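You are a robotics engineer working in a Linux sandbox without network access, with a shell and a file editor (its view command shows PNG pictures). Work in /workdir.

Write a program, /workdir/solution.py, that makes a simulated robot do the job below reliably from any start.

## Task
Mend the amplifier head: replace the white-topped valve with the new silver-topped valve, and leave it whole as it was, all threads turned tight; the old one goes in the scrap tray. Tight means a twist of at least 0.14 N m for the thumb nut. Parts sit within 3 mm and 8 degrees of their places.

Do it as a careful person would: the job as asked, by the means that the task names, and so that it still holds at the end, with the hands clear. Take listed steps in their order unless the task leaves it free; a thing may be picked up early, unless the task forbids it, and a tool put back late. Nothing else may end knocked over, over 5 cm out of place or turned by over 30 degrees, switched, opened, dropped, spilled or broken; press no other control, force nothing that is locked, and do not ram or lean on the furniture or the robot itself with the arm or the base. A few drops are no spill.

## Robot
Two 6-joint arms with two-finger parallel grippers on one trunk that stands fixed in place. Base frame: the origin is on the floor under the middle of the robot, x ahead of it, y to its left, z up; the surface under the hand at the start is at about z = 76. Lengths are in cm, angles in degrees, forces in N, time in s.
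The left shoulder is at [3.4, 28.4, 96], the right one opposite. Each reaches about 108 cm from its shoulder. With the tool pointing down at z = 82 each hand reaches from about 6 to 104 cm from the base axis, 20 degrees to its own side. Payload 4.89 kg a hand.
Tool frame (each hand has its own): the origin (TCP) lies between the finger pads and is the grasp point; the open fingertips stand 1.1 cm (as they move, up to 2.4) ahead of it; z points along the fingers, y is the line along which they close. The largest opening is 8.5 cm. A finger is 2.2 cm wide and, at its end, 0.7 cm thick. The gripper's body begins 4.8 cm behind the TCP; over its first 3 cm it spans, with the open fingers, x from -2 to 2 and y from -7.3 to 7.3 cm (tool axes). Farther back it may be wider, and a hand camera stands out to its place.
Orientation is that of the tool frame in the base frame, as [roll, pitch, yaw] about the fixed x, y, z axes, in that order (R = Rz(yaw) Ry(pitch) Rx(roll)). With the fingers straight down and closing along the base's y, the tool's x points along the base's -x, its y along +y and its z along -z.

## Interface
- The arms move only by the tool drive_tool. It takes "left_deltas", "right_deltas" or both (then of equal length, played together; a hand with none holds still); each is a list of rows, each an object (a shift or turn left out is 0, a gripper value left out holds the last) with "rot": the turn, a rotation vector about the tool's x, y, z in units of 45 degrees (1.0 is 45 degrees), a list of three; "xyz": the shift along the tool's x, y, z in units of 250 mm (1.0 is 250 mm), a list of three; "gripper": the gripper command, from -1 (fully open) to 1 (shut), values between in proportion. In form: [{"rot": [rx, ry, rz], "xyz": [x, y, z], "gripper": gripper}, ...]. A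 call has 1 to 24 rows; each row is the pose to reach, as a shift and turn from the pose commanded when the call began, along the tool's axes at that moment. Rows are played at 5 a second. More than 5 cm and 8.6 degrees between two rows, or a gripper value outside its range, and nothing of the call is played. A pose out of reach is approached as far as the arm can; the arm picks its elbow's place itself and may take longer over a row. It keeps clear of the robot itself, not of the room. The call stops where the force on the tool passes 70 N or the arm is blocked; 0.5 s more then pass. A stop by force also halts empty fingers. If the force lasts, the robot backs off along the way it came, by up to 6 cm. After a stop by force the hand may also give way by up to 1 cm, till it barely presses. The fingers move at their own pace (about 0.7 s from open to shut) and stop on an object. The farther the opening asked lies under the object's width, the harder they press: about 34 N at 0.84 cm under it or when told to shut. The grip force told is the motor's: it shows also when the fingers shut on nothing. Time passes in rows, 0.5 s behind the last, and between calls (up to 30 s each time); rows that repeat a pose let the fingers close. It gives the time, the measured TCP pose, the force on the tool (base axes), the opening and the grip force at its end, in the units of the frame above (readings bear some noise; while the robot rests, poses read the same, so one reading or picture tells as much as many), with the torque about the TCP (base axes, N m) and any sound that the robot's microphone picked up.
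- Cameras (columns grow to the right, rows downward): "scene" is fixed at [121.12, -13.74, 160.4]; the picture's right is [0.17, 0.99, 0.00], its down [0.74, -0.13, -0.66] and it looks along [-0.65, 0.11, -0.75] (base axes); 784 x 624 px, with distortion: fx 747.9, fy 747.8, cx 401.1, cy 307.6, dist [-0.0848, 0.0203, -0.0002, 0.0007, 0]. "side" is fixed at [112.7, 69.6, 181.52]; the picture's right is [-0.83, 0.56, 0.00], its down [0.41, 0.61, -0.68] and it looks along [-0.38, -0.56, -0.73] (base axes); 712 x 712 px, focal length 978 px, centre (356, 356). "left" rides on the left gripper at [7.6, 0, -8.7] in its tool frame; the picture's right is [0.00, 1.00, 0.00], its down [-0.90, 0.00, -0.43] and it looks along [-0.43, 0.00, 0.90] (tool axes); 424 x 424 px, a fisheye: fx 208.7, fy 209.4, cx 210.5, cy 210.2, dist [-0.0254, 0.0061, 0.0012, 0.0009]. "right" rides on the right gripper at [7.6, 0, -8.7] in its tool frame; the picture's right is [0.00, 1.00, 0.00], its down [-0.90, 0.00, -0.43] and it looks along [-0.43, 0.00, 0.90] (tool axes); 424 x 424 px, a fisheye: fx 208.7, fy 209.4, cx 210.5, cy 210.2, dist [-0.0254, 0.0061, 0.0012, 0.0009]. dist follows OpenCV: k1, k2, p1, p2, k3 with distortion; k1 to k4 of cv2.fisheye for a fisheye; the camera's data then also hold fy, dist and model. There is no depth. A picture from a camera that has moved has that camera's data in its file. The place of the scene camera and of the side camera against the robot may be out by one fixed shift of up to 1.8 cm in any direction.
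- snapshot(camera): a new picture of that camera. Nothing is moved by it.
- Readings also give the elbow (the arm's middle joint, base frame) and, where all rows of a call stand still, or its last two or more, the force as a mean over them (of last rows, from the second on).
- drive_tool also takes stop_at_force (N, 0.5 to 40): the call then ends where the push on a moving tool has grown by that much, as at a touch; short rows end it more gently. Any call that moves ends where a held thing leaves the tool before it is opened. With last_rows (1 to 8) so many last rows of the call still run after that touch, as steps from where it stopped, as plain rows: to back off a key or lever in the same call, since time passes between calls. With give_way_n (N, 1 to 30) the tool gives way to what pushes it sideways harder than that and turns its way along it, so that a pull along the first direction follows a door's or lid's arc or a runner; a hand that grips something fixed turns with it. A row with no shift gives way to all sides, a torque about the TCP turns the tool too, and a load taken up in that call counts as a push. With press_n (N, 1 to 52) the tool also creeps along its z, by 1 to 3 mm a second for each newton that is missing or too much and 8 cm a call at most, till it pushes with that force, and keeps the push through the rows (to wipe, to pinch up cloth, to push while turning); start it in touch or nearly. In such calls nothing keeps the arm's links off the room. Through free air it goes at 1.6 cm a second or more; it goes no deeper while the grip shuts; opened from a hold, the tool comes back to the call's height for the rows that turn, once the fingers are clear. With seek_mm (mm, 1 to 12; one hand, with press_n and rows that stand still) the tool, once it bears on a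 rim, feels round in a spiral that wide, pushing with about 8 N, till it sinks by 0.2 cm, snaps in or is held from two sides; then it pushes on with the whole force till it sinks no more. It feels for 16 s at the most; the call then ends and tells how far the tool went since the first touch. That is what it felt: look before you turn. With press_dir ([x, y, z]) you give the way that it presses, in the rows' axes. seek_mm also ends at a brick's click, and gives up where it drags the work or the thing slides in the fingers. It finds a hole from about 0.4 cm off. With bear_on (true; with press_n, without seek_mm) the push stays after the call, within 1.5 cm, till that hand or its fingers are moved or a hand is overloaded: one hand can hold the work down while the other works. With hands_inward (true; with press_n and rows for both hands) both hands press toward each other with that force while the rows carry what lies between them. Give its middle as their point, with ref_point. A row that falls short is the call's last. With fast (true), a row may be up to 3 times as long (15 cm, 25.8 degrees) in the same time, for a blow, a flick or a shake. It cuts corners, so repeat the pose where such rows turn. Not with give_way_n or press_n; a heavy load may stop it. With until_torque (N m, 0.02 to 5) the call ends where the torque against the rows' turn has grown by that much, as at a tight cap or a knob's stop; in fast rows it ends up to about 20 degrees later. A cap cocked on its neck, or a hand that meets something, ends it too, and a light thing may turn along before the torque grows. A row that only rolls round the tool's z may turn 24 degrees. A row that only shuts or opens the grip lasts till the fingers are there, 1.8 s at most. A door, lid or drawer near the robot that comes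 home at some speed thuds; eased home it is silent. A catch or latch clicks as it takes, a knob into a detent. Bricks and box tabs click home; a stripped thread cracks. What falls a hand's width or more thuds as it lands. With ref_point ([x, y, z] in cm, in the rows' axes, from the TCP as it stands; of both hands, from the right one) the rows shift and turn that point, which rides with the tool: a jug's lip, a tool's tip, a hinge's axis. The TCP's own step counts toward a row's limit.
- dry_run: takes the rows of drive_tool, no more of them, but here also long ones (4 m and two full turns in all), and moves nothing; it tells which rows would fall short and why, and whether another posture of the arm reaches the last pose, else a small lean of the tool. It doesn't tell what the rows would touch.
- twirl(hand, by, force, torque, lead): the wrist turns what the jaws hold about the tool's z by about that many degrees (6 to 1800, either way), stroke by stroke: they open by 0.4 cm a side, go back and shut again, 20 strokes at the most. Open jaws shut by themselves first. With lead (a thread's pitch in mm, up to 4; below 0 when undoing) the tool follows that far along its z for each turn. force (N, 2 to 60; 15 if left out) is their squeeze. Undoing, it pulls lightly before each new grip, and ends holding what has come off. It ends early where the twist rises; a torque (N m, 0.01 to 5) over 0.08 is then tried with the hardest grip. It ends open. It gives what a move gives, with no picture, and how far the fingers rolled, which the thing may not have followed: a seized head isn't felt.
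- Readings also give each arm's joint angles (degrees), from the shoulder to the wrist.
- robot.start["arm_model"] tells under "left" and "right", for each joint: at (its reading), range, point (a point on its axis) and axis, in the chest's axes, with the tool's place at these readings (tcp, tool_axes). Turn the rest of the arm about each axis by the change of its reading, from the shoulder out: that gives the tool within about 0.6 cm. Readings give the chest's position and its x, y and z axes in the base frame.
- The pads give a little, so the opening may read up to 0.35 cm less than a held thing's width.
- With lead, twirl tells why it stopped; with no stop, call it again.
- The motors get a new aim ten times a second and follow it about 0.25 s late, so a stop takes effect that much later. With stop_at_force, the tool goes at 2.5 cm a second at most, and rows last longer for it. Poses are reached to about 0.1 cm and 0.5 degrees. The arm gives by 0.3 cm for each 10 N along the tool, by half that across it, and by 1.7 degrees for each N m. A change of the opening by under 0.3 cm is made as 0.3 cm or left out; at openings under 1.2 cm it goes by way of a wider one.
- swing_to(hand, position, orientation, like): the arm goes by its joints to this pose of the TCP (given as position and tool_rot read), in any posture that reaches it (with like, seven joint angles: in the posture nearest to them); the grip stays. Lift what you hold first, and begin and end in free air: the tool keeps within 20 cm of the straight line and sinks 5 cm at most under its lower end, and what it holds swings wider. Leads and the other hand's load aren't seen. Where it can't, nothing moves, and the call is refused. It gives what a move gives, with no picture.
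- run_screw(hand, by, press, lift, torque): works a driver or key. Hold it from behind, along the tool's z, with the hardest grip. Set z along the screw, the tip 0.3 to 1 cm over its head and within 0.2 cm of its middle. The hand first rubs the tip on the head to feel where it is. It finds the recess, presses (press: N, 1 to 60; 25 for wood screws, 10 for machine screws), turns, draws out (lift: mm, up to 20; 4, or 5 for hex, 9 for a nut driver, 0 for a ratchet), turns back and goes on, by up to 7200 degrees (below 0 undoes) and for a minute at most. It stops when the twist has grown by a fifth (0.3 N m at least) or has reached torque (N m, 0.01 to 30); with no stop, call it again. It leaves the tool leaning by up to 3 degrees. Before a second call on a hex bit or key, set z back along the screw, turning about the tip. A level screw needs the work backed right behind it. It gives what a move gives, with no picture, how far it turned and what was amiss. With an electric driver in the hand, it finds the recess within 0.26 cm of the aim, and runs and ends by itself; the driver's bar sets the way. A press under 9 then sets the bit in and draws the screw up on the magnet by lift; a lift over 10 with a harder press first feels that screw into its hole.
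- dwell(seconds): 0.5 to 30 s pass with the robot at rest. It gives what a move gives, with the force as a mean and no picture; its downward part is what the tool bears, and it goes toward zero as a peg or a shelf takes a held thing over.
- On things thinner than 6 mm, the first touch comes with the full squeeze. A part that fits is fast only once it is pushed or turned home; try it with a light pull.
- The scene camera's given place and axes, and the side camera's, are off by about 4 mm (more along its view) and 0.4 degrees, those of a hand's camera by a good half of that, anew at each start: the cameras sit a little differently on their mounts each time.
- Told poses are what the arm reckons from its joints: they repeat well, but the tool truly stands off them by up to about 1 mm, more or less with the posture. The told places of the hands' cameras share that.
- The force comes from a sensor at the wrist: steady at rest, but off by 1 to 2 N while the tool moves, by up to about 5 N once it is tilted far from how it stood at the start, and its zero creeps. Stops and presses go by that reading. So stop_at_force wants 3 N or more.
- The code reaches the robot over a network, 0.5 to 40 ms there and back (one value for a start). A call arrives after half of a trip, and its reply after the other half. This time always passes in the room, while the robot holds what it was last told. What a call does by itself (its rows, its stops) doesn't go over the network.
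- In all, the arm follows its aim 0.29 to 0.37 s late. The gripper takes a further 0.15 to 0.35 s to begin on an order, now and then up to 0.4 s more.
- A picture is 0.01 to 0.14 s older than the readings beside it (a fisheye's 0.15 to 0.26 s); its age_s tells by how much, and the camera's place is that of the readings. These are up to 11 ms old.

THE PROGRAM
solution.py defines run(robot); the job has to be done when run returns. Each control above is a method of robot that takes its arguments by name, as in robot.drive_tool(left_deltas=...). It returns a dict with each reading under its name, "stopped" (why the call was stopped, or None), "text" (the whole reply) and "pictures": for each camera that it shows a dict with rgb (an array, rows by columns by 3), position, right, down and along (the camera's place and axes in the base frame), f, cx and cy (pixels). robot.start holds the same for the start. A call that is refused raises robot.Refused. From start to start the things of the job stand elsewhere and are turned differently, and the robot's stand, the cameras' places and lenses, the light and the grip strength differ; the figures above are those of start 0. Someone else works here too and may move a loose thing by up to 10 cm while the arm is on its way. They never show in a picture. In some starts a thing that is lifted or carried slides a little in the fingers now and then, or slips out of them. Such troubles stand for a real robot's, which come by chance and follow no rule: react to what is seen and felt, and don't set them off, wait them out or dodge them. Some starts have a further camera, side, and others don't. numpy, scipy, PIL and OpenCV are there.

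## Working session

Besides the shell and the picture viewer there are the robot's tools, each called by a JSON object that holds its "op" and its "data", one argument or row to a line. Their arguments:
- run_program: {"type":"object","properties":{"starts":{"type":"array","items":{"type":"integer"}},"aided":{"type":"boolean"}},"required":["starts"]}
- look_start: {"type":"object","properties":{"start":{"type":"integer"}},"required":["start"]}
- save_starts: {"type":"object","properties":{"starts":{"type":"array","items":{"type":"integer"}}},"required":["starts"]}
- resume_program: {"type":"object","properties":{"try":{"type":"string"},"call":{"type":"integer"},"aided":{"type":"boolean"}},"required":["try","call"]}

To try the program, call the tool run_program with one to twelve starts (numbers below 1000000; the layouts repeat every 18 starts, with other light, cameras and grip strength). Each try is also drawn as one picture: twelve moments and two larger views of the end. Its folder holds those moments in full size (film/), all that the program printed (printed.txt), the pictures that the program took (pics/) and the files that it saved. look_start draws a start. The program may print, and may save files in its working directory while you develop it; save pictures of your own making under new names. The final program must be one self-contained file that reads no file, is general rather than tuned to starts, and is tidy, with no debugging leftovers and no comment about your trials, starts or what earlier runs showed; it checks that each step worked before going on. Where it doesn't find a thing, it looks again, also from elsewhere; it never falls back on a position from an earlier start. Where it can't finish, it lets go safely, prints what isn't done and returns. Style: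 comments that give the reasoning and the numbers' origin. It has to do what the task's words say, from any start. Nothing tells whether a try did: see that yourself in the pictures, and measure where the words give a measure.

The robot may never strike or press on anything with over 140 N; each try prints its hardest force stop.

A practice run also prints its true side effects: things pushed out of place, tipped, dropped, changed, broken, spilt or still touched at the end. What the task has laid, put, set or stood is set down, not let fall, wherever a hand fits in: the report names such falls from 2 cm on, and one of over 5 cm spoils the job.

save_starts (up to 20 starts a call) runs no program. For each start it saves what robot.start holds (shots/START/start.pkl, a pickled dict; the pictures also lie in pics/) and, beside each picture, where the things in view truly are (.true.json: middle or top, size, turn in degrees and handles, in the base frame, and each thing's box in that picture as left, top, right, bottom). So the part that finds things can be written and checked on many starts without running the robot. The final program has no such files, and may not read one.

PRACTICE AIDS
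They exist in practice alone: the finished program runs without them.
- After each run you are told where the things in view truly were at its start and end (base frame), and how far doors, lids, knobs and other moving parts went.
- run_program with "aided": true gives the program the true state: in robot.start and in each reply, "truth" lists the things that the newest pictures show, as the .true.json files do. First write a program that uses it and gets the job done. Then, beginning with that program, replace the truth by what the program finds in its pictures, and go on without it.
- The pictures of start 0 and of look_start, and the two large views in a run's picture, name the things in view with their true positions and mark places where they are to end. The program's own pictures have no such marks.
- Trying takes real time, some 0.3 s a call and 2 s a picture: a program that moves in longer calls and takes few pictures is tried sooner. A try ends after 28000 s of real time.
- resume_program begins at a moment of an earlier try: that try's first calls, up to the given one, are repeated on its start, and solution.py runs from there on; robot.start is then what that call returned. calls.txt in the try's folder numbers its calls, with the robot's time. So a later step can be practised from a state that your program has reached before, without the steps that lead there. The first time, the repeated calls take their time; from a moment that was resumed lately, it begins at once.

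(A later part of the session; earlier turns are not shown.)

```bash
cd /workdir; cat src/p2_vision.py src/p3_hand.py
```

```text
# -------------------------------------------------------------------------------------- vision

class View:
    """A picture of a hand camera, with the camera's pose and lens."""

    def __init__(self, picture):
        self.picture = picture
        self.position = np.array(picture['position'], float)
        self.axes = np.array([picture['right'], picture['down'], picture['along']], float).T
        smooth = cv2.GaussianBlur(picture['rgb'].astype(np.float32), (0, 0), 0.6)     # takes out the grain
        # Exposure differs from picture to picture: scale it so that the bench's wood has a chroma of 100.
        hue, chroma, _ = tints(smooth[::4, ::4].copy())
        wood = chroma[(np.abs(hue - 25) < 10) & (chroma > 40)]
        self.rgb = smooth * 100 / (np.percentile(wood, 70) if wood.size > 100 else 100)

    def mounted(self, error):
        """This view with its told pose corrected: a shift and a turn (degrees) in the camera's axes."""
        view = copy.copy(self)
        view.position = self.position + self.axes @ error[:3]
        view.axes = self.axes @ Rotation.from_rotvec(error[3:], degrees=True).as_matrix()
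        return view

    def angles(self, points):
        """Fisheye picture coordinates of points, in focal lengths from the centre."""
        x, y, z = np.moveaxis((np.asarray(points, float) - self.position) @ self.axes, -1, 0)
        r = np.hypot(x, y) + 1e-9
        theta = np.arctan2(r, z)
        scale = theta * np.polyval([*self.picture['dist'][::-1], 1.0], theta ** 2) / r
        return x * scale, y * scale

    def sees(self, points):
        """Whether points lie in the picture and clear of the open gripper that fills its foot."""
        a, b = self.angles(points)
        between_fingers = (np.abs(a) < 0.27) & (b < 0.55)
        return (np.maximum(np.abs(a), np.abs(b)) < 0.99) & (np.hypot(a, b) < 1.08) & ((b < 0.13) | between_fingers)

    def colours(self, points):
        """The colours at a two-dimensional array of points."""
        a, b = self.angles(points)
        p = self.picture
        return cv2.remap(self.rgb, (p['cx'] + p['f'] * a).astype(np.float32),
                         (p['cy'] + p['fy'] * b).astype(np.float32), cv2.INTER_CUBIC).clip(0, None)

    def cast(self, points, z):
        """Where the sight lines through points meet the level plane at z."""
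        rays = points - self.position
        return self.position + rays * ((z - self.position[2]) / np.minimum(rays[..., 2:], -1e-3))


class Patch:
    """A square of a level plane, cut into cells: rows run along x, columns along y."""

    def __init__(self, centre, half, cell):
        self.centre, self.cell, self.n = np.asarray(centre, float), cell, int(np.ceil(half / cell))
        steps = np.arange(-self.n, self.n + 1) * cell
        x, y = np.meshgrid(steps, steps, indexing='ij')
        self.points = self.centre + np.dstack([x, y, np.zeros_like(x)])

    def point(self, row, column):
        return self.centre + np.array([row - self.n, column - self.n, 0.0]) * self.cell

    def index(self, points):
        """The rows and the columns of the cells under points."""
        return tuple(np.round((points - self.centre)[:, :2] / self.cell + self.n).astype(int).clip(0, 2 * self.n).T)

    def cover(self, parts, view=None):
        """The cells that convex parts hide from a view, or without one that they stand over."""
        size = 2 * self.n + 1
        mask = np.zeros((3 * size, 3 * size), np.uint8)                # drawn finer, for true edges
        for part in parts:
            flat = part if view is None else view.cast(part, self.centre[2])
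            cells = np.clip((flat - self.centre)[:, 1::-1] / self.cell + self.n, -2000, 2000)
            cv2.fillConvexPoly(mask, cv2.convexHull(np.round(3 * cells + 1).astype(np.int32)), 255)
        return cv2.resize(mask, (size, size), interpolation=cv2.INTER_AREA).astype(np.float32) / 255


def ramp(value, no, yes):
    """-1 at no, 1 at yes and in proportion between."""
    return np.clip(2 * (value - no) / (yes - no) - 1, -1, 1)


def tints(rgb):
    """Hue (degrees, -180 to 180), chroma (largest less smallest channel) and value (the largest)."""
    hue, _, value = np.moveaxis(cv2.cvtColor(rgb, cv2.COLOR_RGB2HSV), -1, 0)
    return wrap(hue), np.ptp(rgb, axis=-1), value


# Each colour test gives -1 (no) to 1 (yes). Its limits lie between these typical colours:
#            bench   deck   tray   holder  brass   floor, cork   cage, valve
#   hue        25      3     52      45    32-45       30
#   chroma   70-120   90    150      80    40-150     30-55      under 20
#   value     130    120    210     210    60-220      70         30-100

def is_red(rgb):
    hue, chroma, _ = tints(rgb)
    return np.minimum(ramp(np.abs(hue), 16, 9), ramp(chroma, 20, 40))


def is_yellow(rgb):
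    hue, chroma, _ = tints(rgb)
    return np.minimum(ramp(np.abs(hue - 55), 21, 14), ramp(chroma, 45, 70))


def is_pale(rgb):
    hue, chroma, value = tints(rgb)
    return np.minimum.reduce([ramp(np.abs(hue - 55), 25, 19), ramp(chroma / (value + 1), 0.72, 0.6),
                              ramp(value, 90, 130)])


def is_grey(rgb):
    _, chroma, value = tints(rgb)
    return np.minimum(ramp(chroma, 60, 20), np.maximum(ramp(value, 170, 130), ramp(chroma, 30, 15)))


def is_brass(rgb):
    """Dull brass is only a little yellower than wood, whose hue is 18 + value / 17, give or take 2."""
    hue, chroma, value = tints(rgb)
    return np.minimum.reduce([ramp(hue - 18 - value / 17, 2, 6), ramp(hue, 73, 65), ramp(chroma / (value + 15), 0.3, 0.5)])


def is_bench(rgb):
    hue, chroma, _ = tints(rgb)
    return np.minimum(ramp(np.abs(hue - 25), 14, 10), ramp(chroma, 56, 70))


def in_sight(view, patch, hidden):
    """1 over a patch, but 0 where the gripper or one of the known things is in the way."""
    parts = [part for thing in hidden for part in thing.parts()]
    return view.sees(patch.points) * (1 - patch.cover(parts, view))


def evidence(view, patch, colour, hidden=()):
    """A colour test over a patch; 0 where there is no telling."""
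    return (colour(view.colours(patch.points)) * in_sight(view, patch, hidden)).astype(np.float32)


def vertex(before, peak, after):
    """Where the parabola through three even samples peaks, in steps from the middle one."""
    return float(np.clip((before - after) / (2 * min(before - 2 * peak + after, -1e-9)), -0.5, 0.5))


def outline_scores(view, guess, colour, slack, turns, cell, hidden):
    """For each turn and shift of a thing: how well its outline has the colour just inside and none just
    outside (at most 1), and what share of the outline is in sight."""
    centre = at_height(guess.place, guess.face()[0][:, 2].mean())
    outline = view.cast(np.vstack(guess.face()), centre[2]) - centre
    stencil = Patch(centre, np.hypot(outline[:, 0], outline[:, 1]).max() + 9 * cell, cell)
    patch = Patch(centre, (stencil.n + slack - 0.5) * cell, cell)
    shown = in_sight(view, patch, hidden).astype(np.float32)
    picture = colour(view.colours(patch.points)).astype(np.float32) * shown
    scores = []
    for change in turns:
        mask = stencil.cover(replace(guess, yaw=guess.yaw + change).face(), view)
        rim = cv2.GaussianBlur(mask, (0, 0), 0.8) - cv2.GaussianBlur(mask, (0, 0), 3.5)
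        rim /= np.abs(rim).sum()
        scores.append([cv2.matchTemplate(a, b, cv2.TM_CCORR) for a, b in ((picture, rim), (shown, np.abs(rim)))])
    return np.swapaxes(scores, 0, 1)


def match_outline(views, guess, colour, reach, turns, cell, hidden):
    """Slide and turn a thing till its outline suits all the views best."""
    slack = int(np.ceil(reach / cell))
    scores, shown = np.mean([outline_scores(view, guess, colour, slack, turns, cell, hidden) for view in views], axis=0)
    best = np.unravel_index(scores.argmax(), scores.shape)
    fine = np.array(best, float)
    for axis, i in enumerate(best):
        if 0 < i < scores.shape[axis] - 1:
            fine[axis] += vertex(*(scores[best[:axis] + (i + k,) + best[axis + 1:]] for k in (-1, 0, 1)))
    shift = np.array([fine[1] - slack, fine[2] - slack, 0.0]) * cell
    change = np.interp(fine[0], np.arange(len(turns)), turns)
    # A thing that is partly hidden is judged by the rest, if that is most of it.
    return Thing(guess.shape, guess.place + shift, guess.yaw + change, float(scores[best] / max(shown[best], 0.7)))


def fit(views, guess, colour, hidden, reach):
    """The thing that lies within reach of a guess, turned any way: first roughly, then finely."""
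    period = guess.shape.period
    rough = match_outline(views, guess, colour, reach, np.arange(0, max(period, 1), 7.5), 0.2, hidden)
    fine = match_outline(views, rough, colour, 0.6, np.arange(-8, 9, 2) if period else [0], 0.08, hidden)
    if fine.shape.holes:                                 # the one most nearly under the camera
        middle, radius = min(((fine.point(local), radius) for local, radius in fine.shape.holes),
                             key=lambda hole: gap(hole[0], views[0].position))
        fine = replace(fine, place=fine.place + fit_disc(views[0], middle, radius, 0.4)[0] - middle)
    return replace(fine, score=rough.score)              # the rough score depends less on the sharpness


def search(view, shape, colour, hidden, around, most, half=24.0):
    """Fits of a shape at the spots round a place on its floor that show most of its colour, the best first."""
    face = shape.face or shape.parts
    width, length = sorted(np.ptp(np.vstack(face), axis=0)[:2])
    patch = Patch(around + UP * face[0][:, 2].mean(), half, 0.3)
    share = cv2.GaussianBlur(evidence(view, patch, colour, hidden).clip(0, 1), (0, 0), width / 3 / patch.cell)
    # Taking off a wider blur keeps spots of the thing's size and drops large areas such as the floor.
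    spots = share - cv2.GaussianBlur(share, (0, 0), length / 2 / patch.cell)
    peaks = np.argwhere((spots == ndimage.maximum_filter(spots, int(length / patch.cell))) & (spots > 0.05))
    peaks = sorted(peaks, key=lambda peak: -spots[tuple(peak)])[:most]
    fits = [fit([view], Thing(shape, at_height(patch.point(*peak), around[2])), colour, hidden, length / 2.5) for peak in peaks]
    return sorted(fits, key=lambda thing: -thing.score)


def find_deck(view):
    """The middle of the largest red area at the height of the amp's deck, or None."""
    patch = Patch([65.0, 0.0, DECK_TOP], 45, 0.5)        # all that the hands can reach
    red = evidence(view, patch, is_red) > 0
    labels, count = ndimage.label(ndimage.binary_closing(red, iterations=3))
    if not count:
        return None
    largest = labels == 1 + np.bincount(labels.ravel())[1:].argmax()
    if largest.sum() * patch.cell ** 2 < 40:             # a seventh of the deck; more than any red tool
        return None
    return patch.point(*cv2.minAreaRect(np.argwhere(largest).astype(np.float32))[0])


def fit_disc(view, guess, radius, reach):
    """The middle of a level disc near guess, and the colour step that shows all round its edge."""
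    a = np.linspace(0, 2 * np.pi, 48, endpoint=False)
    spokes = np.c_[np.cos(a), np.sin(a), np.zeros(a.size)]
    centre = np.asarray(guess, float)
    for half, cell in ((reach, 0.08), (0.1, 0.015)):
        centres = Patch(centre, half, cell).points.reshape(-1, 1, 3)
        inner, outer = (view.colours(centres + spokes * (radius + d)) for d in (-0.07, 0.07))
        # The root keeps a few strong edges from outweighing a weak but whole circle.
        steps = np.sqrt(np.linalg.norm(inner - outer, axis=-1) / (inner + outer + 10).sum(axis=-1))
        best = steps.mean(axis=1).argmax()
        centre = centres[best, 0]
    return centre, float(np.percentile(steps[best], 30) ** 2)


def find_nut_pair(view, around):
    """The tops of the two nuts on the cage, known by their distance apart; None if not seen."""
    nuts = [nut for nut in search(view, NUT, is_brass, (), at_height(around, CAGE_TOP), 10, 14.0) if nut.score > 0.7]
    pairs = [(a, b) for a, b in itertools.combinations(nuts, 2) if abs(gap(a.place, b.place) - 2 * STUD_OFFSET) < 0.7]
    if not pairs:
        return None
    best = max(pairs, key=lambda pair: pair[0].score + pair[1].score)
    return sorted((at_height(nut.place, NUT_TOP) for nut in best), key=lambda top: top[1])


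def solve_mount(views, nuts):
    """The camera's mount error and the nuts' places that make the views of the nuts agree.

    A turn of the wrist takes the camera's error round with it while the nuts stay, and that tells
    the two apart. None if the nuts are seen too seldom or the views do not come to agree.
    """
    sightings = []
    for view in views:
        for i, nut in enumerate(nuts):
            if view.sees(nut + lathe((NUT_RADIUS + 0.5, 0.0))).all():
                centre, step = fit_disc(view, nut, NUT_RADIUS, 0.9)
                if step > 0.03:
                    sightings.append((view, i, np.array(view.angles(centre))))

    def misses(x):
        tops = x[6:].reshape(2, 3)
        return np.array([(np.array(view.mounted(x[:6]).angles(tops[i])) - seen) * np.linalg.norm(tops[i] - view.position)
                         for view, i, seen in sightings])

    def residuals(x):
        tops = x[6:].reshape(2, 3)
        # Each by its likely size: a sighting 0.02 cm (far-off ones count for less); the mount and
        # the told heights as the task gives them.
        scaled = misses(x).ravel() / 0.02
        return np.r_[scaled / (1 + (scaled / 3) ** 2) ** 0.25, x[:6] / [0.25, 0.25, 0.45, 0.25, 0.25, 0.25],
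                     (tops[:, 2].mean() - NUT_TOP) / 0.1, (tops[0, 2] - tops[1, 2]) / 0.03,
                     (gap(*tops) - 2 * STUD_OFFSET) / 0.02]

    if len(sightings) < 5 or len({i for _, i, _ in sightings}) < 2:
        return None
    x = optimize.least_squares(residuals, np.r_[np.zeros(6), np.ravel(nuts)]).x
    return (x[:6], x[6:].reshape(2, 3)) if np.median(np.linalg.norm(misses(x), axis=1)) < 0.08 else None


def top_end_first(views, valve):
    """A lying valve with its yaw toward its top, or with no score if it is some other dark rod.

    The glass is 1.5 to 2.5 times as light as the black base; a tool's handle is even within a quarter.
    """
    def lightness(yaw, start, end):
        along, across = np.meshgrid(np.linspace(start, end, 6), np.linspace(-0.8, 0.8, 9))
        skin = along[..., None] * heading(yaw) + across[..., None] * heading(yaw + 90)
        return np.median([view.colours(valve.place + UP * (BASE_RADIUS + 1.0) + skin).min(axis=-1) for view in views])

    step, yaw = max((lightness(yaw, 0.0, 1.9) / (lightness(yaw, -2.1, -1.4) + 1), yaw) for yaw in (valve.yaw, valve.yaw + 180))
    return replace(valve, yaw=yaw, score=valve.score if step > 1.3 else 0.0)


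WHITE = 80.0              # a white dome reaches 160 or more, a silvered one under 40


def whiteness(view, valve):
    """The brightness that most of a valve's dome reaches; a silvered one is dark but for its glints."""
    spot = [3.0, 0.0, BASE_RADIUS + 1.1] if valve.shape is LYING_VALVE else [0.0, 0.0, VALVE_LENGTH - 0.5]
    dome = view.colours(Patch(valve.point(spot), 0.5, 0.1).points)
    return float(np.percentile(dome.min(axis=-1), 30))


def filled_area(view, tray):
    """How much of a tray's floor (cm2) is covered by something that is not yellow."""
    patch = Patch(at_height(tray.place, TRAY_FLOOR + BASE_RADIUS), 9.0, 0.2)
    inside = patch.cover([tray.point(block(TRAY_LENGTH - 2.0, TRAY_WIDTH - 2.0, 0.0, 0.0))])
    return float((inside * (evidence(view, patch, is_yellow) < 0)).sum() * patch.cell ** 2)

# ---------------------------------------------------------------------------------------- hands

WIDE_OPEN = 8.5
TRAVEL_HEIGHT = STUD_TOP + 5.0        # the fingertips, 2.4 cm under the TCP, clear the highest thing
PAD = 0.7                             # a thing is gripped this far up from the fingertips


def fingertip(opening):
    """How far the fingertips stand ahead of the TCP; they swing forward as they close."""
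    return float(np.interp(opening, [2.2, 3.2, 6.0, WIDE_OPEN], [2.35, 2.29, 1.84, 1.05]))


@cache
def gripper_balls(opening):
    """The gripper as balls in the tool frame: rows of x, y, z and radius."""
    balls = [(7.6, 0, -8.7, 2.5), (4, 0, -9.5, 2.5)]                             # camera and bracket
    balls += [(0, 0, z, 4.5) for z in (-10, -14, -18)]                           # body and flange
    for side in (-1, 1):
        inner = opening / 2
        balls += [(x, side * (inner + 0.35), fingertip(opening) - 0.35 - back, 0.35)
                  for x in (-0.75, 0, 0.75) for back in (0, 0.7, 1.4)]           # fingertips
        balls += [(0, side * (inner + 0.7), fingertip(opening) - 3.3, 1.1),      # fingers and their links
                  (0, side * (inner + 1.3), fingertip(opening) - 5.0, 1.6),
                  (0, side * 5.3, -6.8, 2.0), (0, side * 2.0, -6.8, 2.0)]
    return np.array(balls, float)


def clearance(centres, radii, things):
    """The least distance from a set of balls to any of the things; leading axes are kept."""
    least = np.full(centres.shape[:-2], np.inf)
    for thing in things:
        least = np.minimum(least, (thing.distance(centres) - radii).min(axis=-1))
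    return least


class Hand:
    """One arm with its gripper and camera."""

    # From robot.start['arm_model']: upper arm plus forearm less a little, as a straight elbow
    # follows badly; the wrist's three links; the last joint's range less a little.
    STRETCH, WRIST_ASIDE, WRIST_LINK, WRIST_TO_TCP, ROLL_RANGE = 80.7, 13.4, 10.0, 24.2, 165.0

    def __init__(self, robot, name):
        self.robot, self.name = robot, name
        self.side = 1 if name == 'left' else -1
        self.base = np.add(robot.start['chest position'], robot.start['arm_model'][name]['point'][0])
        self.rest = Pose(np.array([48.0, 45.0 * self.side, TABLE + 34]))        # out of the other's way
        self.mount = np.zeros(6)      # its camera's error
        self.studs = None             # the right and the left nut's top, as this arm reckons them
        self.held_width = None
        self.heard = ''               # all sounds so far
        self.read(robot.start)
        self.resume()

    @property
    def stud(self):
        """Where the stud on this hand's side comes out of the cage."""
        return at_height(self.studs[int(self.side > 0)], CAGE_TOP)

    # ---- what the arm can do

    def wrist(self, pose):
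        """For a pose: the bearing of the arm, the wrist's two joints, and the last joint's angle."""
        axes = pose.axes
        second = pose.place - self.WRIST_TO_TCP * axes[:, 2]
        aside = np.arcsin(min(1.0, self.WRIST_ASIDE / gap(second, self.base)))
        arm = bearing(second - self.base) + self.side * np.degrees(aside)
        link = np.cross(axes[:, 2], heading(arm + 90))
        link /= np.linalg.norm(link)
        roll = pose.yaw - arm
        roll += wrap(bearing(-link @ axes) - roll)
        return arm, second - self.WRIST_LINK * link, second, roll

    def overreach(self, pose):
        arm, first, _, _ = self.wrist(pose)
        return np.hypot((first - self.base) @ heading(arm), first[2] - self.base[2]) - self.STRETCH

    def reaches(self, pose, spare=0.0):
        _, first, _, roll = self.wrist(pose)
        return (self.overreach(pose) < -spare and abs(roll) < self.ROLL_RANGE - 5 * spare
                and first[2] > TABLE + 10)           # the joint's housing stays off the bench

    def unwound(self, pose):
        """The same pose, with the yaw that lies within the wrist's range."""
        arm = self.wrist(pose)[0]
        return replace(pose, yaw=arm + wrap(pose.yaw - arm))

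    def drawn_in(self, pose):
        """The pose, brought nearer to the shoulder if it is out of reach."""
        while self.overreach(pose) > 0:
            pose = pose.shifted(0.5 * heading(bearing(self.base - pose.place)))
        return pose

    def balls(self, pose, opening):
        """Centres and radii of balls that fill gripper and wrist at a pose."""
        balls = gripper_balls(opening)
        _, first, second, _ = self.wrist(pose)
        return np.vstack([first, second, pose.place + balls[:, :3] @ pose.axes.T]), np.r_[7.0, 7.0, balls[:, 3]]

    # ---- readings

    def read(self, reply):
        self.reply = reply
        self.place = np.array(reply[f'{self.name}_position'], float)
        self.axes = Rotation.from_euler('xyz', reply[f'{self.name}_tool_rot'], degrees=True).as_matrix()
        self.width = reply[f'{self.name}_width']
        self.heard += f' {reply.get("heard") or ""}'
        return reply

    def resume(self):
        """Go on from where the tool is. Rows count from the last aim, which a stop leaves about here."""
        self.aim = self.place, self.axes
        joints = self.reply[f'{self.name}_joint angles']
        wound = self.side * (joints[-1] - joints[0])         # the two arms mirror each other
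        yaw = wound + wrap(bearing(self.axes[:, 1]) - 90 - wound)
        lean = np.degrees(np.arctan2(-self.axes[:, 2] @ heading(yaw), -self.axes[2, 2]))
        self.pose = Pose(self.place, yaw, lean)

    def look(self):
        self.play([self.pose] * 2)                   # the picture is up to 0.26 s old: be at rest
        picture = self.robot.snapshot(camera=self.name)['pictures'][self.name]
        return View(picture).mounted(self.mount)

    # ---- moves

    def rows(self, poses, opening=None):
        place, axes = self.aim
        grip = {} if opening is None else {'gripper': 1 - 2 * opening / WIDE_OPEN}
        return {f'{self.name}_deltas': [
            {'xyz': ((pose.place - place) @ axes / 25).tolist(),
             'rot': (Rotation.from_matrix(axes.T @ pose.axes).as_rotvec(degrees=True) / 45).tolist(), **grip}
            for pose in poses]}

    def can_carry(self, start, way):
        """Whether the arm can get to a pose and follow a way from there. The robot also knows its own body."""
        def some(poses, count):                      # 24 rows in all
            return [poses[k] for k in np.linspace(0, len(poses) - 1, count).round().astype(int)]

        return 'fall short' not in self.robot.dry_run(**self.rows(some(self.way_to(start), 9) + some(way, 15)))['text']

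    def play(self, poses, opening=None, **options):
        """One call of drive_tool. Returns why it was stopped, or None."""
        reply = self.read(self.robot.drive_tool(**self.rows(poses, opening), **options))
        dbg_call(self, poses, opening, options) #dbg
        fell_short = 'out of reach' in reply['text']
        if reply['stopped'] or fell_short or 'press_n' in options or np.linalg.norm(self.place - poses[-1].place) > 0.4:
            self.resume()
        else:
            self.pose, self.aim = poses[-1], (poses[-1].place, poses[-1].axes)
        if self.held_width and (self.width < self.held_width - 0.7 or 'left the tool' in (reply['stopped'] or '')):
            dbg_lost(self) #dbg
            raise Lost('it has slipped out of the fingers')
        if fell_short:
            raise Trouble(f'the {self.name} hand does not reach far enough')
        return reply['stopped']

    def line(self, start, goal, step, roll_step=7.0):
        """Evenly spaced poses; a row may go 5 cm and 8.6 degrees."""
        swing = np.hypot((goal.yaw - start.yaw) / roll_step, (goal.lean - start.lean) / 7.0)
        count = int(np.ceil(max(np.linalg.norm(goal.place - start.place) / step, swing, 1)))
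        return [start.toward(goal, k / count) for k in range(1, count + 1)]

    def follow(self, poses, opening=None, **options):
        for k in range(0, len(poses), 24):
            stopped = self.play(poses[k:k + 24], opening, **options)
            if stopped:
                return stopped
        return None

    def glide(self, poses, opening=None):
        """A move through free air."""
        stopped = self.follow(poses, opening)
        if stopped:
            raise Trouble(f'the {self.name} hand was stopped: {stopped}')

    def move(self, goal, opening=None, step=2.0):
        self.glide(self.line(self.pose, goal, step), opening)

    def raised(self, pose, height):
        return self.drawn_in(pose.at(max(pose.place[2], height)))

    def way_to(self, goal, height=TRAVEL_HEIGHT):
        """The poses across at a safe height and down to a goal."""
        across = [self.drawn_in(pose) for pose in self.line(self.raised(self.pose, height), self.raised(goal, height), 3.5)]
        return across + self.line(across[-1], goal, 3.0)

    def travel(self, goal, opening=WIDE_OPEN, height=TRAVEL_HEIGHT):
        """Take the empty hand to a goal. It rises before the fingers move."""
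        if height > self.pose.place[2] + 0.3:
            self.move(self.raised(self.pose, height), step=4.0)
        self.glide(self.way_to(goal, height), opening)

    def feel(self, goal, force=4.0, step=0.2):
        """A slow straight move that ends at a touch. Returns whether there was one."""
        return self.follow(self.line(self.pose, goal, step), stop_at_force=force) is not None

    def true_up(self):
        """Let the next rows count from the measured pose, to make up for the millimetre that the joints lag."""
        self.aim = self.place, self.axes

    def press(self, force, poses=None, **options):
        """Push straight down with a force, standing still or through poses."""
        return self.play(poses or [self.pose] * 4, press_n=force, press_dir=(-UP @ self.aim[1]).tolist(), **options)

    def open(self, opening):
        self.held_width = None
        self.play([self.pose] * 2, opening)

    def grasp(self, width):
        """Shut the fingers on a thing that is about so wide."""
        self.play([self.pose] * 2, 0.0)
        if abs(self.width - width) > 0.5:
            raise Lost(f'the fingers closed to {self.width} cm, not on the thing')
        self.held_width = self.width

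    def release(self, opening):
        """Let go and draw back along the fingers, slowly at first so as not to upset the thing."""
        self.open(opening)
        self.move(self.pose.back(2), step=0.5)
        self.move(self.drawn_in(self.pose.back(3)))

    def let_go(self):
        """End a grip that has failed. What is still between the fingers is first lowered till it rests."""
        if self.held_width:
            opening, self.held_width = min(self.held_width + 1.6, WIDE_OPEN), None
            self.play([self.pose] * 4)               # time for the fingers to shut on nothing
            if self.width > 0.5:
                self.held_width = self.width
                with contextlib.suppress(Lost):
                    self.feel(self.pose.at(TABLE + 1.0), step=0.5)
            self.release(opening)

    def twirl(self, by, **options):
        """Turn a nut along its thread. Returns why that ended (or '') and how far the fingers rolled."""
        self.held_width = None
        lead = THREAD_PITCH_MM if by > 0 else -THREAD_PITCH_MM
        reply = self.read(self.robot.twirl(hand=self.name, by=by, lead=lead, **options))
        dbg_call(self, None, None, dict(options, by=by)) #dbg
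        self.resume()
        return reply['stopped'] or '', abs(reply.get('fingers rolled', 0.0))


@dataclass(frozen=True, eq=False)
class Hold:
    """A way for a hand to grip a named thing where it lies."""
    hand: Hand
    name: str
    thing: Thing
    pose: Pose
    width: float

    @property
    def opening(self):
        return min(self.width + 1.6, WIDE_OPEN)

    def carried(self, points, pose):
        """Where points of the thing come to when the hand takes it to a pose."""
        return pose.place + (points - self.pose.place) @ self.pose.axes @ pose.axes.T

    def load(self, pose):
        return self.carried(self.thing.points, pose)

    def at(self, pose):
        """The same hold, taken to a pose with the same lean."""
        thing = replace(self.thing, place=self.carried(self.thing.place, pose), yaw=self.thing.yaw + pose.yaw - self.pose.yaw)
        return replace(self, thing=thing, pose=pose)

    def onto(self, spot, turned=0.0, tipped=0.0):
        """The pose that rests the thing on a spot, turned about the vertical and tipped about the pads' line."""
        pose = Pose(spot, self.pose.yaw + turned, self.pose.lean + tipped)
        return self.hand.unwound(pose.shifted(spot - foot_of(self.load(pose))))
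```

```bash
cd /workdir; cat src/p4_scene.py src/p5_handling.py
```

```text
# ---------------------------------------------------------------------------- what is on the bench

@dataclass(frozen=True)
class Kind:
    """How a loose thing is known in a picture."""
    colour: object
    least: dict           # for each way that it can rest, the score to reach: some two thirds of a true fit's


VALVE_KIND = Kind(is_grey, {LYING_VALVE: 0.45, STANDING_VALVE: 0.55})
NUT_KIND = Kind(is_brass, {NUT: 0.6, NUT_ON_RIM: 0.6})
KINDS = {'new valve': VALVE_KIND, 'old valve': VALVE_KIND, 'kept valve': VALVE_KIND,
         'right nut': NUT_KIND, 'left nut': NUT_KIND,
         'cage': Kind(is_grey, {CAGE: 0.5, CAGE_ON_SIDE: 0.28, CAGE_ON_END: 0.35, CAGE_ON_BACK: 0.35}),
         'tray': Kind(is_yellow, {TRAY: 0.5}),
         'holder': Kind(is_pale, {HOLDER: 0.5})}
BOXES = 'tray', 'holder'                  # low, and coloured like nothing else
SHELVES = 'chassis', 'right transformer', 'left transformer', 'cage'      # a thing may come to lie on these


class Scene:
    """The things on the bench, and the looking that finds them."""

    def __init__(self, robot):
        self.hands = self.right, self.left = Hand(robot, 'right'), Hand(robot, 'left')
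        self.things = {}          # by name, all whose place is known
        self.last_seen = {}       # how the others last were, which tells where to look first
        self.bench = Patch([65.0, 0.0, TABLE], 60, 0.5)
        self.bare = None          # the bench's cells that are free of clutter
        self.beyond_edge = []     # the floor, which is as dull as the grey things

    @property
    def amp(self):
        return self.things['chassis']

    def others(self, name, above=TABLE):
        """All but the named thing that stand higher than a level."""
        return [thing for other, thing in self.things.items() if other != name and thing.top > above + 0.15]

    def screens(self, name, floor):
        """The things that may hide the named one or be taken for it."""
        return [thing for thing in self.others(name, floor + 0.5) if thing.shape not in (TRAY, HOLDER)] + self.beyond_edge

    def floor_under(self, place):
        shelves = [self.things[name] for name in SHELVES if name in self.things]
        return max([TABLE] + [shelf.top for shelf in shelves if shelf.distance(at_height(place, shelf.top)) < 0.3])

    def nearer_hand(self, place):
        return min(self.hands, key=lambda hand: gap(hand.base, place))

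    def use(self, hand):
        """Get the other hand out of this one's way."""
        for other in self.hands:
            if other is not hand and gap(other.pose.place, other.rest.place) > 1:
                other.travel(other.rest)
        return hand

    def look_at(self, place, yaw=0.0, height=TABLE + 26, hand=None):
        """A view from over a place. It also keeps the places of tray and holder up to date."""
        hand = self.use(hand or self.nearer_hand(place))
        pose = Pose(at_height(place + 1.5 * heading(yaw), height))
        arm = hand.wrist(pose)[0]
        hand.travel(hand.drawn_in(replace(pose, yaw=arm + np.clip(wrap(yaw - arm), -150, 150))))
        view = hand.look()
        for name in BOXES if self.things else ():
            for box in self.spot(name, view, TABLE, most=2):
                # A view from the side places it less well; that counts only if it shows a move.
                known = self.things.get(name)
                if view.sees(box.points).all() and (not known or box.score > known.score - 0.05 or gap(box.place, known.place) > 2):
                    self.things[name] = box
                break
        return view

    def spot(self, name, view, floor, most=6):
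        """What in a view may be the named thing, resting at a height; the likeliest first."""
        kind, hidden = KINDS[name], self.screens(name, floor)
        return [guess for shape, least in kind.least.items()
                for guess in search(view, shape, kind.colour, hidden, at_height(view.position, floor), most)
                if guess.score > least]

    def away_from_amp(self, place):
        """The yaw that puts the camera on the side of a place where the amp hides least."""
        x, y, _ = (place - self.amp.place) @ turn('z', self.amp.yaw)
        return self.amp.yaw + bearing([np.clip(x, -13, 13) - x, -y])

    # ---- at the start

    def survey(self):
        """Find the amp by its red deck and its nuts, learn each camera's error and map the bench."""
        nuts, views = self.find_nuts(), []
        for hand in self.hands:
            views += self.calibrate(hand, nuts)
            nuts = hand.studs
        seats = [self.cage_seat(hand) for hand in self.hands]
        seat = Thing(CAGE, (seats[0].place + seats[1].place) / 2, (seats[0].yaw + seats[1].yaw) / 2)
        self.things = {'chassis': Thing(CHASSIS, at_height(seat.place, TABLE), seat.yaw), 'cage': seat}
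        for hand in self.hands:
            self.things[f'{hand.name} transformer'] = Thing(
                TRANSFORMERS[hand.name], seat.point([hand.side * 10.15, -1.3, 0]), seat.yaw)
            self.things[f'{hand.name} stud'] = Thing(STUD, at_height(hand.stud, DECK_TOP), seat.yaw)
            self.things[f'{hand.name} nut'] = Thing(NUT, hand.stud)
        for hand in self.hands[::-1]:
            for x, y, yaw in ((8, -12, -150), (26, 0, 0)):
                views.append(self.look_at(self.amp.point([x * hand.side, y, 0]), yaw * hand.side, hand=hand))
        # Each view votes on the cells that it sees steeply, the more so the steeper.
        votes = sum(evidence(view, self.bench, is_bench, self.things.values()) * (1.2 - np.linalg.norm(
            (self.bench.points - view.position)[..., :2], axis=-1) / (view.position[2] - TABLE)).clip(0) for view in views)
        self.bare = ndimage.binary_closing(votes > 0)
        edge = np.percentile((self.bench.points[self.bare] - self.amp.place) @ heading(self.amp.yaw + 90), 99) + 0.7
        self.beyond_edge = [replace(self.amp, shape=Shape([block(140.0, 50.0, 0.0, 0.0, y=edge + 25.0)]))]
        dbg('edge', edge); dbg_map(self) #dbg
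        self.last_seen = {'new valve': Thing(LYING_VALVE, self.amp.point([26, 0, 0])),      # the places that were
                          'tray': Thing(TRAY, self.amp.point([-26, 0, 0]))}                 # just looked over

    def find_nuts(self):
        for place in ((70, -8), (70, 20), (55, -30)):
            deck = find_deck(self.look_at(at_height(place, TABLE), height=TABLE + 32))
            for yaw, height in () if deck is None else ((0, 8), (-70, 6), (70, 6), (0, 12)):
                if nuts := find_nut_pair(self.look_at(deck, yaw, NUT_TOP + height, self.right), deck):
                    return nuts
        raise Trouble('the amplifier is not to be found')

    def calibrate(self, hand, nuts):
        """Look at the nuts from just over the hand's own, as the arm's error changes with its posture."""
        over = Pose(nuts[self.hands.index(hand)] + UP * 3.4)
        views = [self.look_at(np.mean(nuts, axis=0), height=NUT_TOP + 8, hand=hand)]
        for turns in ((-135, -45, 45, 135), (90, 0, -90)):
            for turned in turns:
                hand.travel(hand.drawn_in(replace(over, yaw=hand.wrist(over)[0] + turned)), height=over.place[2])
                views.append(hand.look())
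            if solved := solve_mount(views, nuts):
                hand.mount, hand.studs = solved
                dbg('mount', hand.name, hand.mount, hand.studs) #dbg
                return [view.mounted(hand.mount) for view in views]
        raise Trouble('the thumb nuts are not seen well enough')

    @staticmethod
    def cage_seat(hand):
        return Thing(CAGE, at_height(hand.studs.mean(axis=0), DECK_TOP), bearing(hand.studs[1] - hand.studs[0]))

    # ---- loose things

    def find(self, name):
        """Look for a loose thing where it last was, then all round the amp."""
        last = self.things.pop(name, None) or self.last_seen[name]
        ring = [self.amp.point([x, y, 0]) for x, y in ((0, 11), (0, -9), (20, 8), (-20, 8), (20, -12), (-20, -12),
                                                      (38, 0), (-36, 0), (0, -24))]
        for place in [last.place] + sorted(ring, key=lambda place: gap(place, last.place)):
            view = self.look_at(place, self.away_from_amp(place))
            floors = {TABLE} | {self.things[shelf].top for shelf in SHELVES if shelf in self.things}
            guesses = [guess for floor in floors for guess in self.spot(name, view, floor)
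                       if abs(self.floor_under(guess.place) - floor) < 0.1]
            dbg('find', name, [(dbg_shape(g), g.place, g.yaw, g.score) for g in guesses]) #dbg
            guesses.sort(key=lambda guess: guess.score / KINDS[name].least[guess.shape])
            while guesses:
                guess = guesses.pop()
                if thing := self.confirm(name, guess):
                    # Of the yaws that look alike, the one nearest to the last is the likeliest.
                    self.things[name] = replace(thing, yaw=last.yaw + wrap(thing.yaw - last.yaw, thing.shape.period or 360))
                    dbg_truth(name, thing) #dbg
                    return self.things[name]
                guesses = [other for other in guesses if gap(other.place, guess.place) > 3]
        raise Trouble(f'the {name} is not to be found')

    def confirm(self, name, guess):
        """Look from two sides: only the right shape at the right height fits both views in one place."""
        least, yaw = KINDS[name].least, self.away_from_amp(guess.place)
        views = [self.look_at(guess.place, yaw + turned, max(TRAVEL_HEIGHT, guess.top + 11)) for turned in (-45, 45)]
        fits = [self.sight(name, views, Thing(shape, guess.place)) for shape in least]
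        dbg('confirm', [(dbg_shape(f), f.place, f.yaw, f.score) for f in fits]) #dbg
        # A dome alone is a weak sign, as it is also part of a lying valve.
        return max((thing for thing in fits if thing.score > least[thing.shape]),
                   key=lambda thing: (thing.shape is not STANDING_VALVE, thing.score), default=None)

    def sight(self, name, views, guess):
        """The named thing as the views show it near a guess; with no score if it is the wrong valve."""
        thing = fit(views, guess, KINDS[name].colour, self.screens(name, guess.place[2]), 6.0)
        if thing.shape is LYING_VALVE:
            thing = top_end_first(views, thing)
        if KINDS[name] is VALVE_KIND:
            dbg('  whiteness', [whiteness(view, thing) for view in views]) #dbg
            if (np.mean([whiteness(view, thing) for view in views]) > WHITE) != (name == 'old valve'):
                return replace(thing, score=0.0)
        return thing


# ------------------------------------------------------------------ taking things from here to there

LEANS = 0, 8, -8, 16, -16, 24, -24        # upright if it can be; a lean adds to the reach
SLANT = 45.0                              # half of the quarter turn that rights a thing


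class Handling(Scene):
    """A goal is a function that gives, for a hold, the poses that would put its thing where it is wanted."""

    # ---- planning

    def leeway(self, hold, pose, spare=0.3):
        """How clear of other things the open hand comes to a pose, up to 1 cm; -1 if it can't work there."""
        hand = hold.hand
        if not (hand.reaches(pose, spare) and hand.reaches(pose.back(3), spare)):
            return -1.0
        floor = hold.load(pose)[:, 2].min()
        centres, radii = hand.balls(pose, hold.opening)
        if (centres[:, 2] - radii).min() < floor + 0.1 or not hand.reaches(self.lifted(hold, pose), spare):
            return -1.0
        approach = np.arange(0, 7, 2)[:, None, None] * pose.axes[:, 2]
        return min(1.0, clearance(centres - approach, radii, self.others(hold.name, floor)).min())

    def lifted(self, hold, pose):
        """The pose at the least height to which hand and load can come down and still be clear."""
        centres, radii = hold.hand.balls(pose, hold.width)
        load = hold.load(pose)
        centres, radii = np.vstack([centres, load]), np.r_[radii, np.zeros(len(load))]
        # From over the highest thing down to just over the clutter, which is up to 3 cm high.
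        rises = np.arange(STUD_TOP + 1.0, TABLE + 3.5, -0.5) - (centres[:, 2] - radii).min()
        clear = clearance(centres + rises[:, None, None] * UP, radii, self.others(hold.name)) > 0.9
        return pose.shifted(UP * rises[max(np.cumprod(clear).sum() - 1, 0)])

    def route(self, hold, start, goal):
        """The poses from over start to over goal, straight or round the amp, whichever keeps the load lower."""
        hand, across = hold.hand, heading(self.amp.yaw + 90)
        best, least = None, np.inf
        for aside, toll in ((None, 0.0), (-8.5, 2.0), (8.5, 2.5)):
            corners = [] if aside is None else [
                pose.shifted(across * (aside - (foot_of(hold.load(pose)) - self.amp.place) @ across)) for pose in (start, goal)]
            stops = [start, *corners, goal]
            way = [start] + [pose for a, b in zip(stops, stops[1:]) for pose in hand.line(a, b, 1.5)]
            # Rise a step early and sink a step late, as the arm cuts corners; then smooth it to ramps.
            heights = ndimage.maximum_filter1d([self.lifted(hold, pose).place[2] for pose in way], 3)
            heights = (heights - 1.5 * np.abs(np.subtract.outer(range(len(way)), range(len(way))))).max(axis=1)
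            way = [pose.at(height) for pose, height in zip(way, heights)]
            if heights.max() + toll < least and all(hand.reaches(pose) for pose in way):
                best, least = way, heights.max() + toll
        return best

    def holds(self, name, thing, leans, turns=None, spare=0.3):
        """The holds that can be had on a thing: by lean, then by hand, then the roomiest and least twisted."""
        turns = turns or range(0, 360, min(thing.shape.period or 45, 180))
        for lean, hand in itertools.product(leans, sorted(self.hands, key=lambda hand: gap(hand.base, thing.place))):
            holds = [Hold(hand, name, thing, hand.unwound(
                Pose(thing.point([x, 0, z]), thing.yaw + turned, lean).back(fingertip(width) - PAD)), width)
                for x, z, width in thing.shape.grips for turned in turns]
            rated = [(self.leeway(hold, hold.pose, spare), hold) for hold in holds]
            rated.sort(key=lambda pair: (-pair[0], abs(hand.wrist(pair[1].pose)[3]) // 45))
            yield from (hold for leeway, hold in rated if leeway > spare / 2)

    def plan(self, holds, goal):
        """The first of the holds that leads to the goal, with the pose there; None if none does."""
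        for hold in holds:
            ways = (way + [pose] for pose in goal(hold) if (way := self.route(hold, hold.pose, pose)))
            for way in itertools.islice(ways, 4):
                if self.use(hold.hand).can_carry(hold.pose, way):
                    return hold, way[-1]
                dbg('dry run says no', hold.name, hold.hand.name, hold.pose.place, hold.pose.yaw, hold.pose.lean, way[-1].place, way[-1].yaw, way[-1].lean, _D['dry']) #dbg
        return None

    def roomiest(self, hold, poses):
        """Those of the poses that the hand can work at, the roomiest and least turned first."""
        rated = sorted(((self.leeway(hold, pose), pose) for pose in poses),
                       key=lambda pair: (-pair[0], abs(pair[1].yaw - hold.pose.yaw)))
        return [pose for leeway, pose in rated if leeway > 0.15]

    def in_place_of(self, hold, target):
        """The poses that make the held thing lie like a target: the same way round, unless it is round."""
        if hold.thing.shape is not target.shape:
            return []
        turns = [target.yaw - hold.thing.yaw] if target.shape.period else target.yaw - hold.pose.yaw + np.arange(0, 360, 45)
        return self.roomiest(hold, [hold.onto(target.place, turned) for turned in turns])

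    def on_bench(self, near, tipped=0.0, suits=lambda thing: True):
        """The goal of a free spot near a place, but none between the amp and the bench's edge."""
        def goal(hold):
            taken = self.bench.cover([part for thing in self.others(hold.name) for part in thing.parts()]) > 0
            room = ndimage.distance_transform_edt(self.bare & ~taken) * self.bench.cell
            spots = self.bench.points[::3, ::3][room[::3, ::3] > 3.0]
            spots = spots[(spots - self.amp.place) @ heading(self.amp.yaw + 90) < 4.0]
            for spot in sorted(spots, key=lambda spot: gap(spot, near))[:250]:
                for turned in sorted(range(-180, 180, 30), key=abs):
                    pose = hold.onto(spot, turned, tipped)
                    if (room[self.bench.index(hold.load(pose))].min() > 2.0 and self.leeway(hold, pose, 1.0) > 0.9
                            and suits(hold.at(pose).thing)):
                        yield pose
        return goal

    # ---- doing

    def take(self, hold, look=True):
        """Grip a thing. If it is loose it may have been moved, so look once more from just short of it."""
        hand, name, thing = self.use(hold.hand), hold.name, hold.thing
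        hover = hold.pose.back(6)
        while clearance(*hand.balls(hover, WIDE_OPEN), self.others(name)) < 0.5:
            hover = hover.back(1)
        hand.travel(hand.drawn_in(hover))
        if look:
            seen = fit([hand.look()], thing, KINDS[name].colour, self.screens(name, thing.place[2]), 1.5)
            twist = wrap(seen.yaw - thing.yaw, min(thing.shape.period, 180)) if thing.shape.period else 0.0
            dbg('take', name, thing.place, thing.yaw, '->', seen.place, seen.yaw, seen.score, hand.name, hold.pose.yaw, hold.pose.lean); dbg_truth(name, seen) #dbg
            if seen.score < 0.85 * KINDS[name].least[thing.shape] or gap(seen.place, thing.place) > 1.2 or abs(twist) > 15:
                raise Lost(f'the {name} is not where it was')
            hold = hold.at(Pose(seen.place + turn('z', twist) @ (hold.pose.place - thing.place),
                                hold.pose.yaw + twist, hold.pose.lean))
        hand.move(hand.drawn_in(hold.pose.back(5)), hold.opening)
        hand.open(hold.opening)
        hand.true_up()
        try:
            # A touch in the last half centimetre only means that it lies on a tray's floor or the like.
            if hand.feel(hold.pose, force=6.0, step=0.4) and np.linalg.norm(hand.place - hold.pose.place) > 0.5:
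                raise Lost('the fingers met something on their way down')
            hand.grasp(hold.width)
        except Lost:
            hand.release(hold.opening)
            raise
        dbg_held(hold, 'grasp') #dbg
        return hold

    def carry(self, hold, goal):
        """Take the held thing to just over a goal, no higher than needed: if it slips, it then falls least."""
        hand = hold.hand
        self.things.pop(hold.name, None)
        way = self.route(hold, hand.pose, goal)
        if way is None:
            raise Trouble(f'there is no way to carry the {hold.name}')
        dbg('carry', hold.name, hand.name, hand.pose.place, '->', goal.place, goal.yaw, goal.lean, 'lowest max', max(hold.load(p)[:, 2].min() for p in way), len(way)) #dbg
        try:
            hand.move(hand.pose.toward(way[0], min(1.0, 1.5 / max(way[0].place[2] - hand.pose.place[2], 1e-3))), step=0.4)
            hand.move(way[0])
            hand.glide(way[1:])
        finally:
            self.last_seen[hold.name] = hold.at(hand.pose).thing
        dbg_held(hold, 'carried') #dbg

    def set_down(self, hold, pose):
        """Lower the held thing till it rests, at about a pose, and let go."""
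        hand = hold.hand
        hand.move(pose.at(min(hand.pose.place[2], pose.place[2] + 3.5)))
        if not hand.feel(pose.shifted(-UP * 1.0), force=3.5):
            raise Trouble(f'there is nothing to set the {hold.name} on')
        dbg('set down', hand.place - pose.place) #dbg
        hand.release(hold.opening)
        if pose.lean == hold.pose.lean:              # one that was tipped has to be looked at anew
            self.things[hold.name] = hold.at(pose).thing

    def shift(self, hold, pose):
        self.carry(hold, pose)
        self.set_down(hold, pose)

    def set_aside(self, hold):
        """Put a thing that will not go in back on the bench, for a new grip."""
        pose = next(self.on_bench(hold.thing.place)(hold), None)
        if pose is None:
            raise Trouble(f'there is no room for the {hold.name}')
        self.shift(hold, pose)

    def forget(self, name):
        """A thing is not where it was thought to be: free the hand, and look for it when it is next wanted."""
        if name in self.things:
            self.last_seen[name] = self.things.pop(name)
        for hand in self.hands:
            hand.let_go()

    def bring(self, name, goal, put, leans=LEANS, seated=False, prepare=lambda: None):
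        """Take a thing to a goal, where put(hold, pose) does the rest. Begin anew whenever it is lost."""
        for k in range(12):
            try:
                if name not in self.things:
                    self.find(name)
                prepare()
                thing = self.things[name]
                if move := self.plan(self.holds(name, thing, leans), goal):
                    hold = self.take(move[0], look=k > 0 or not seated)
                    self.carry(hold, move[1])
                    return put(hold, move[1])
                self.rearrange(name, goal, leans)
            except Lost as trouble:
                dbg('again', name, trouble) #dbg
                self.forget(name)
        raise Trouble(f'the {name} could not be put in its place')

    def rearrange(self, name, goal, leans):
        """No hold leads to the goal: right the thing, or lay it where the next hold can be had."""
        thing = self.things[name]
        heads = thing.shape.heads

        def handy(laid):
            if heads:
                return any(self.holds(name, laid, [SLANT], heads, 1.5))
            return any(goal(hold) for hold in self.holds(name, laid, leans, spare=1.5))

        if thing.shape is NUT_ON_RIM:
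            return self.tip_over(name)
        move = heads and self.plan(self.holds(name, thing, [SLANT], heads), self.on_bench(thing.place, -2 * SLANT))
        move = move or self.plan(self.holds(name, thing, LEANS), self.on_bench(thing.place, suits=handy))
        if not move:
            return self.make_room(name)
        return self.shift(self.take(move[0]), move[1])

    def tip_over(self, name):
        """Push a nut that stands on its rim over with the shut fingers, the way that has more room."""
        nut = self.things[name]
        hand = self.use(self.nearer_hand(nut.place))
        way = max((-1, 1), key=lambda way: min(thing.distance(nut.point([-3 * way, 0, 2])) for thing in self.others(name)))
        start = hand.unwound(Pose(nut.point([-2.0 * way, 0, 1.7 + fingertip(0)]), nut.yaw + 90))
        hand.travel(start.shifted(UP * 2.0), 0.0)
        hand.feel(start)
        hand.feel(start.shifted(2.2 * way * heading(nut.yaw)))
        self.forget(name)

    def make_room(self, name):
        """No finger fits between a thing and the holder: slide the holder a little away."""
        thing, holder = self.things[name], self.things.get('holder')
        if holder is None or holder.distance(thing.points).min() > 2.0:
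            raise Trouble(f'the {name} lies where the fingers do not fit')
        aside = heading(thing.yaw + 90)
        shift = 2.0 * aside * np.sign((holder.place - thing.place) @ aside)
        holds = [hold for hold in self.holds('holder', holder, [0]) if self.leeway(hold, hold.pose.shifted(shift)) > 0.15]
        if not holds:
            raise Trouble(f'the {name} lies where the fingers do not fit')
        hold = self.take(holds[0])
        hold.hand.feel(hold.pose.shifted(shift), force=8.0)
        self.things['holder'] = hold.at(hold.hand.pose).thing
        hold.hand.release(hold.opening)
        self.forget(name)
```

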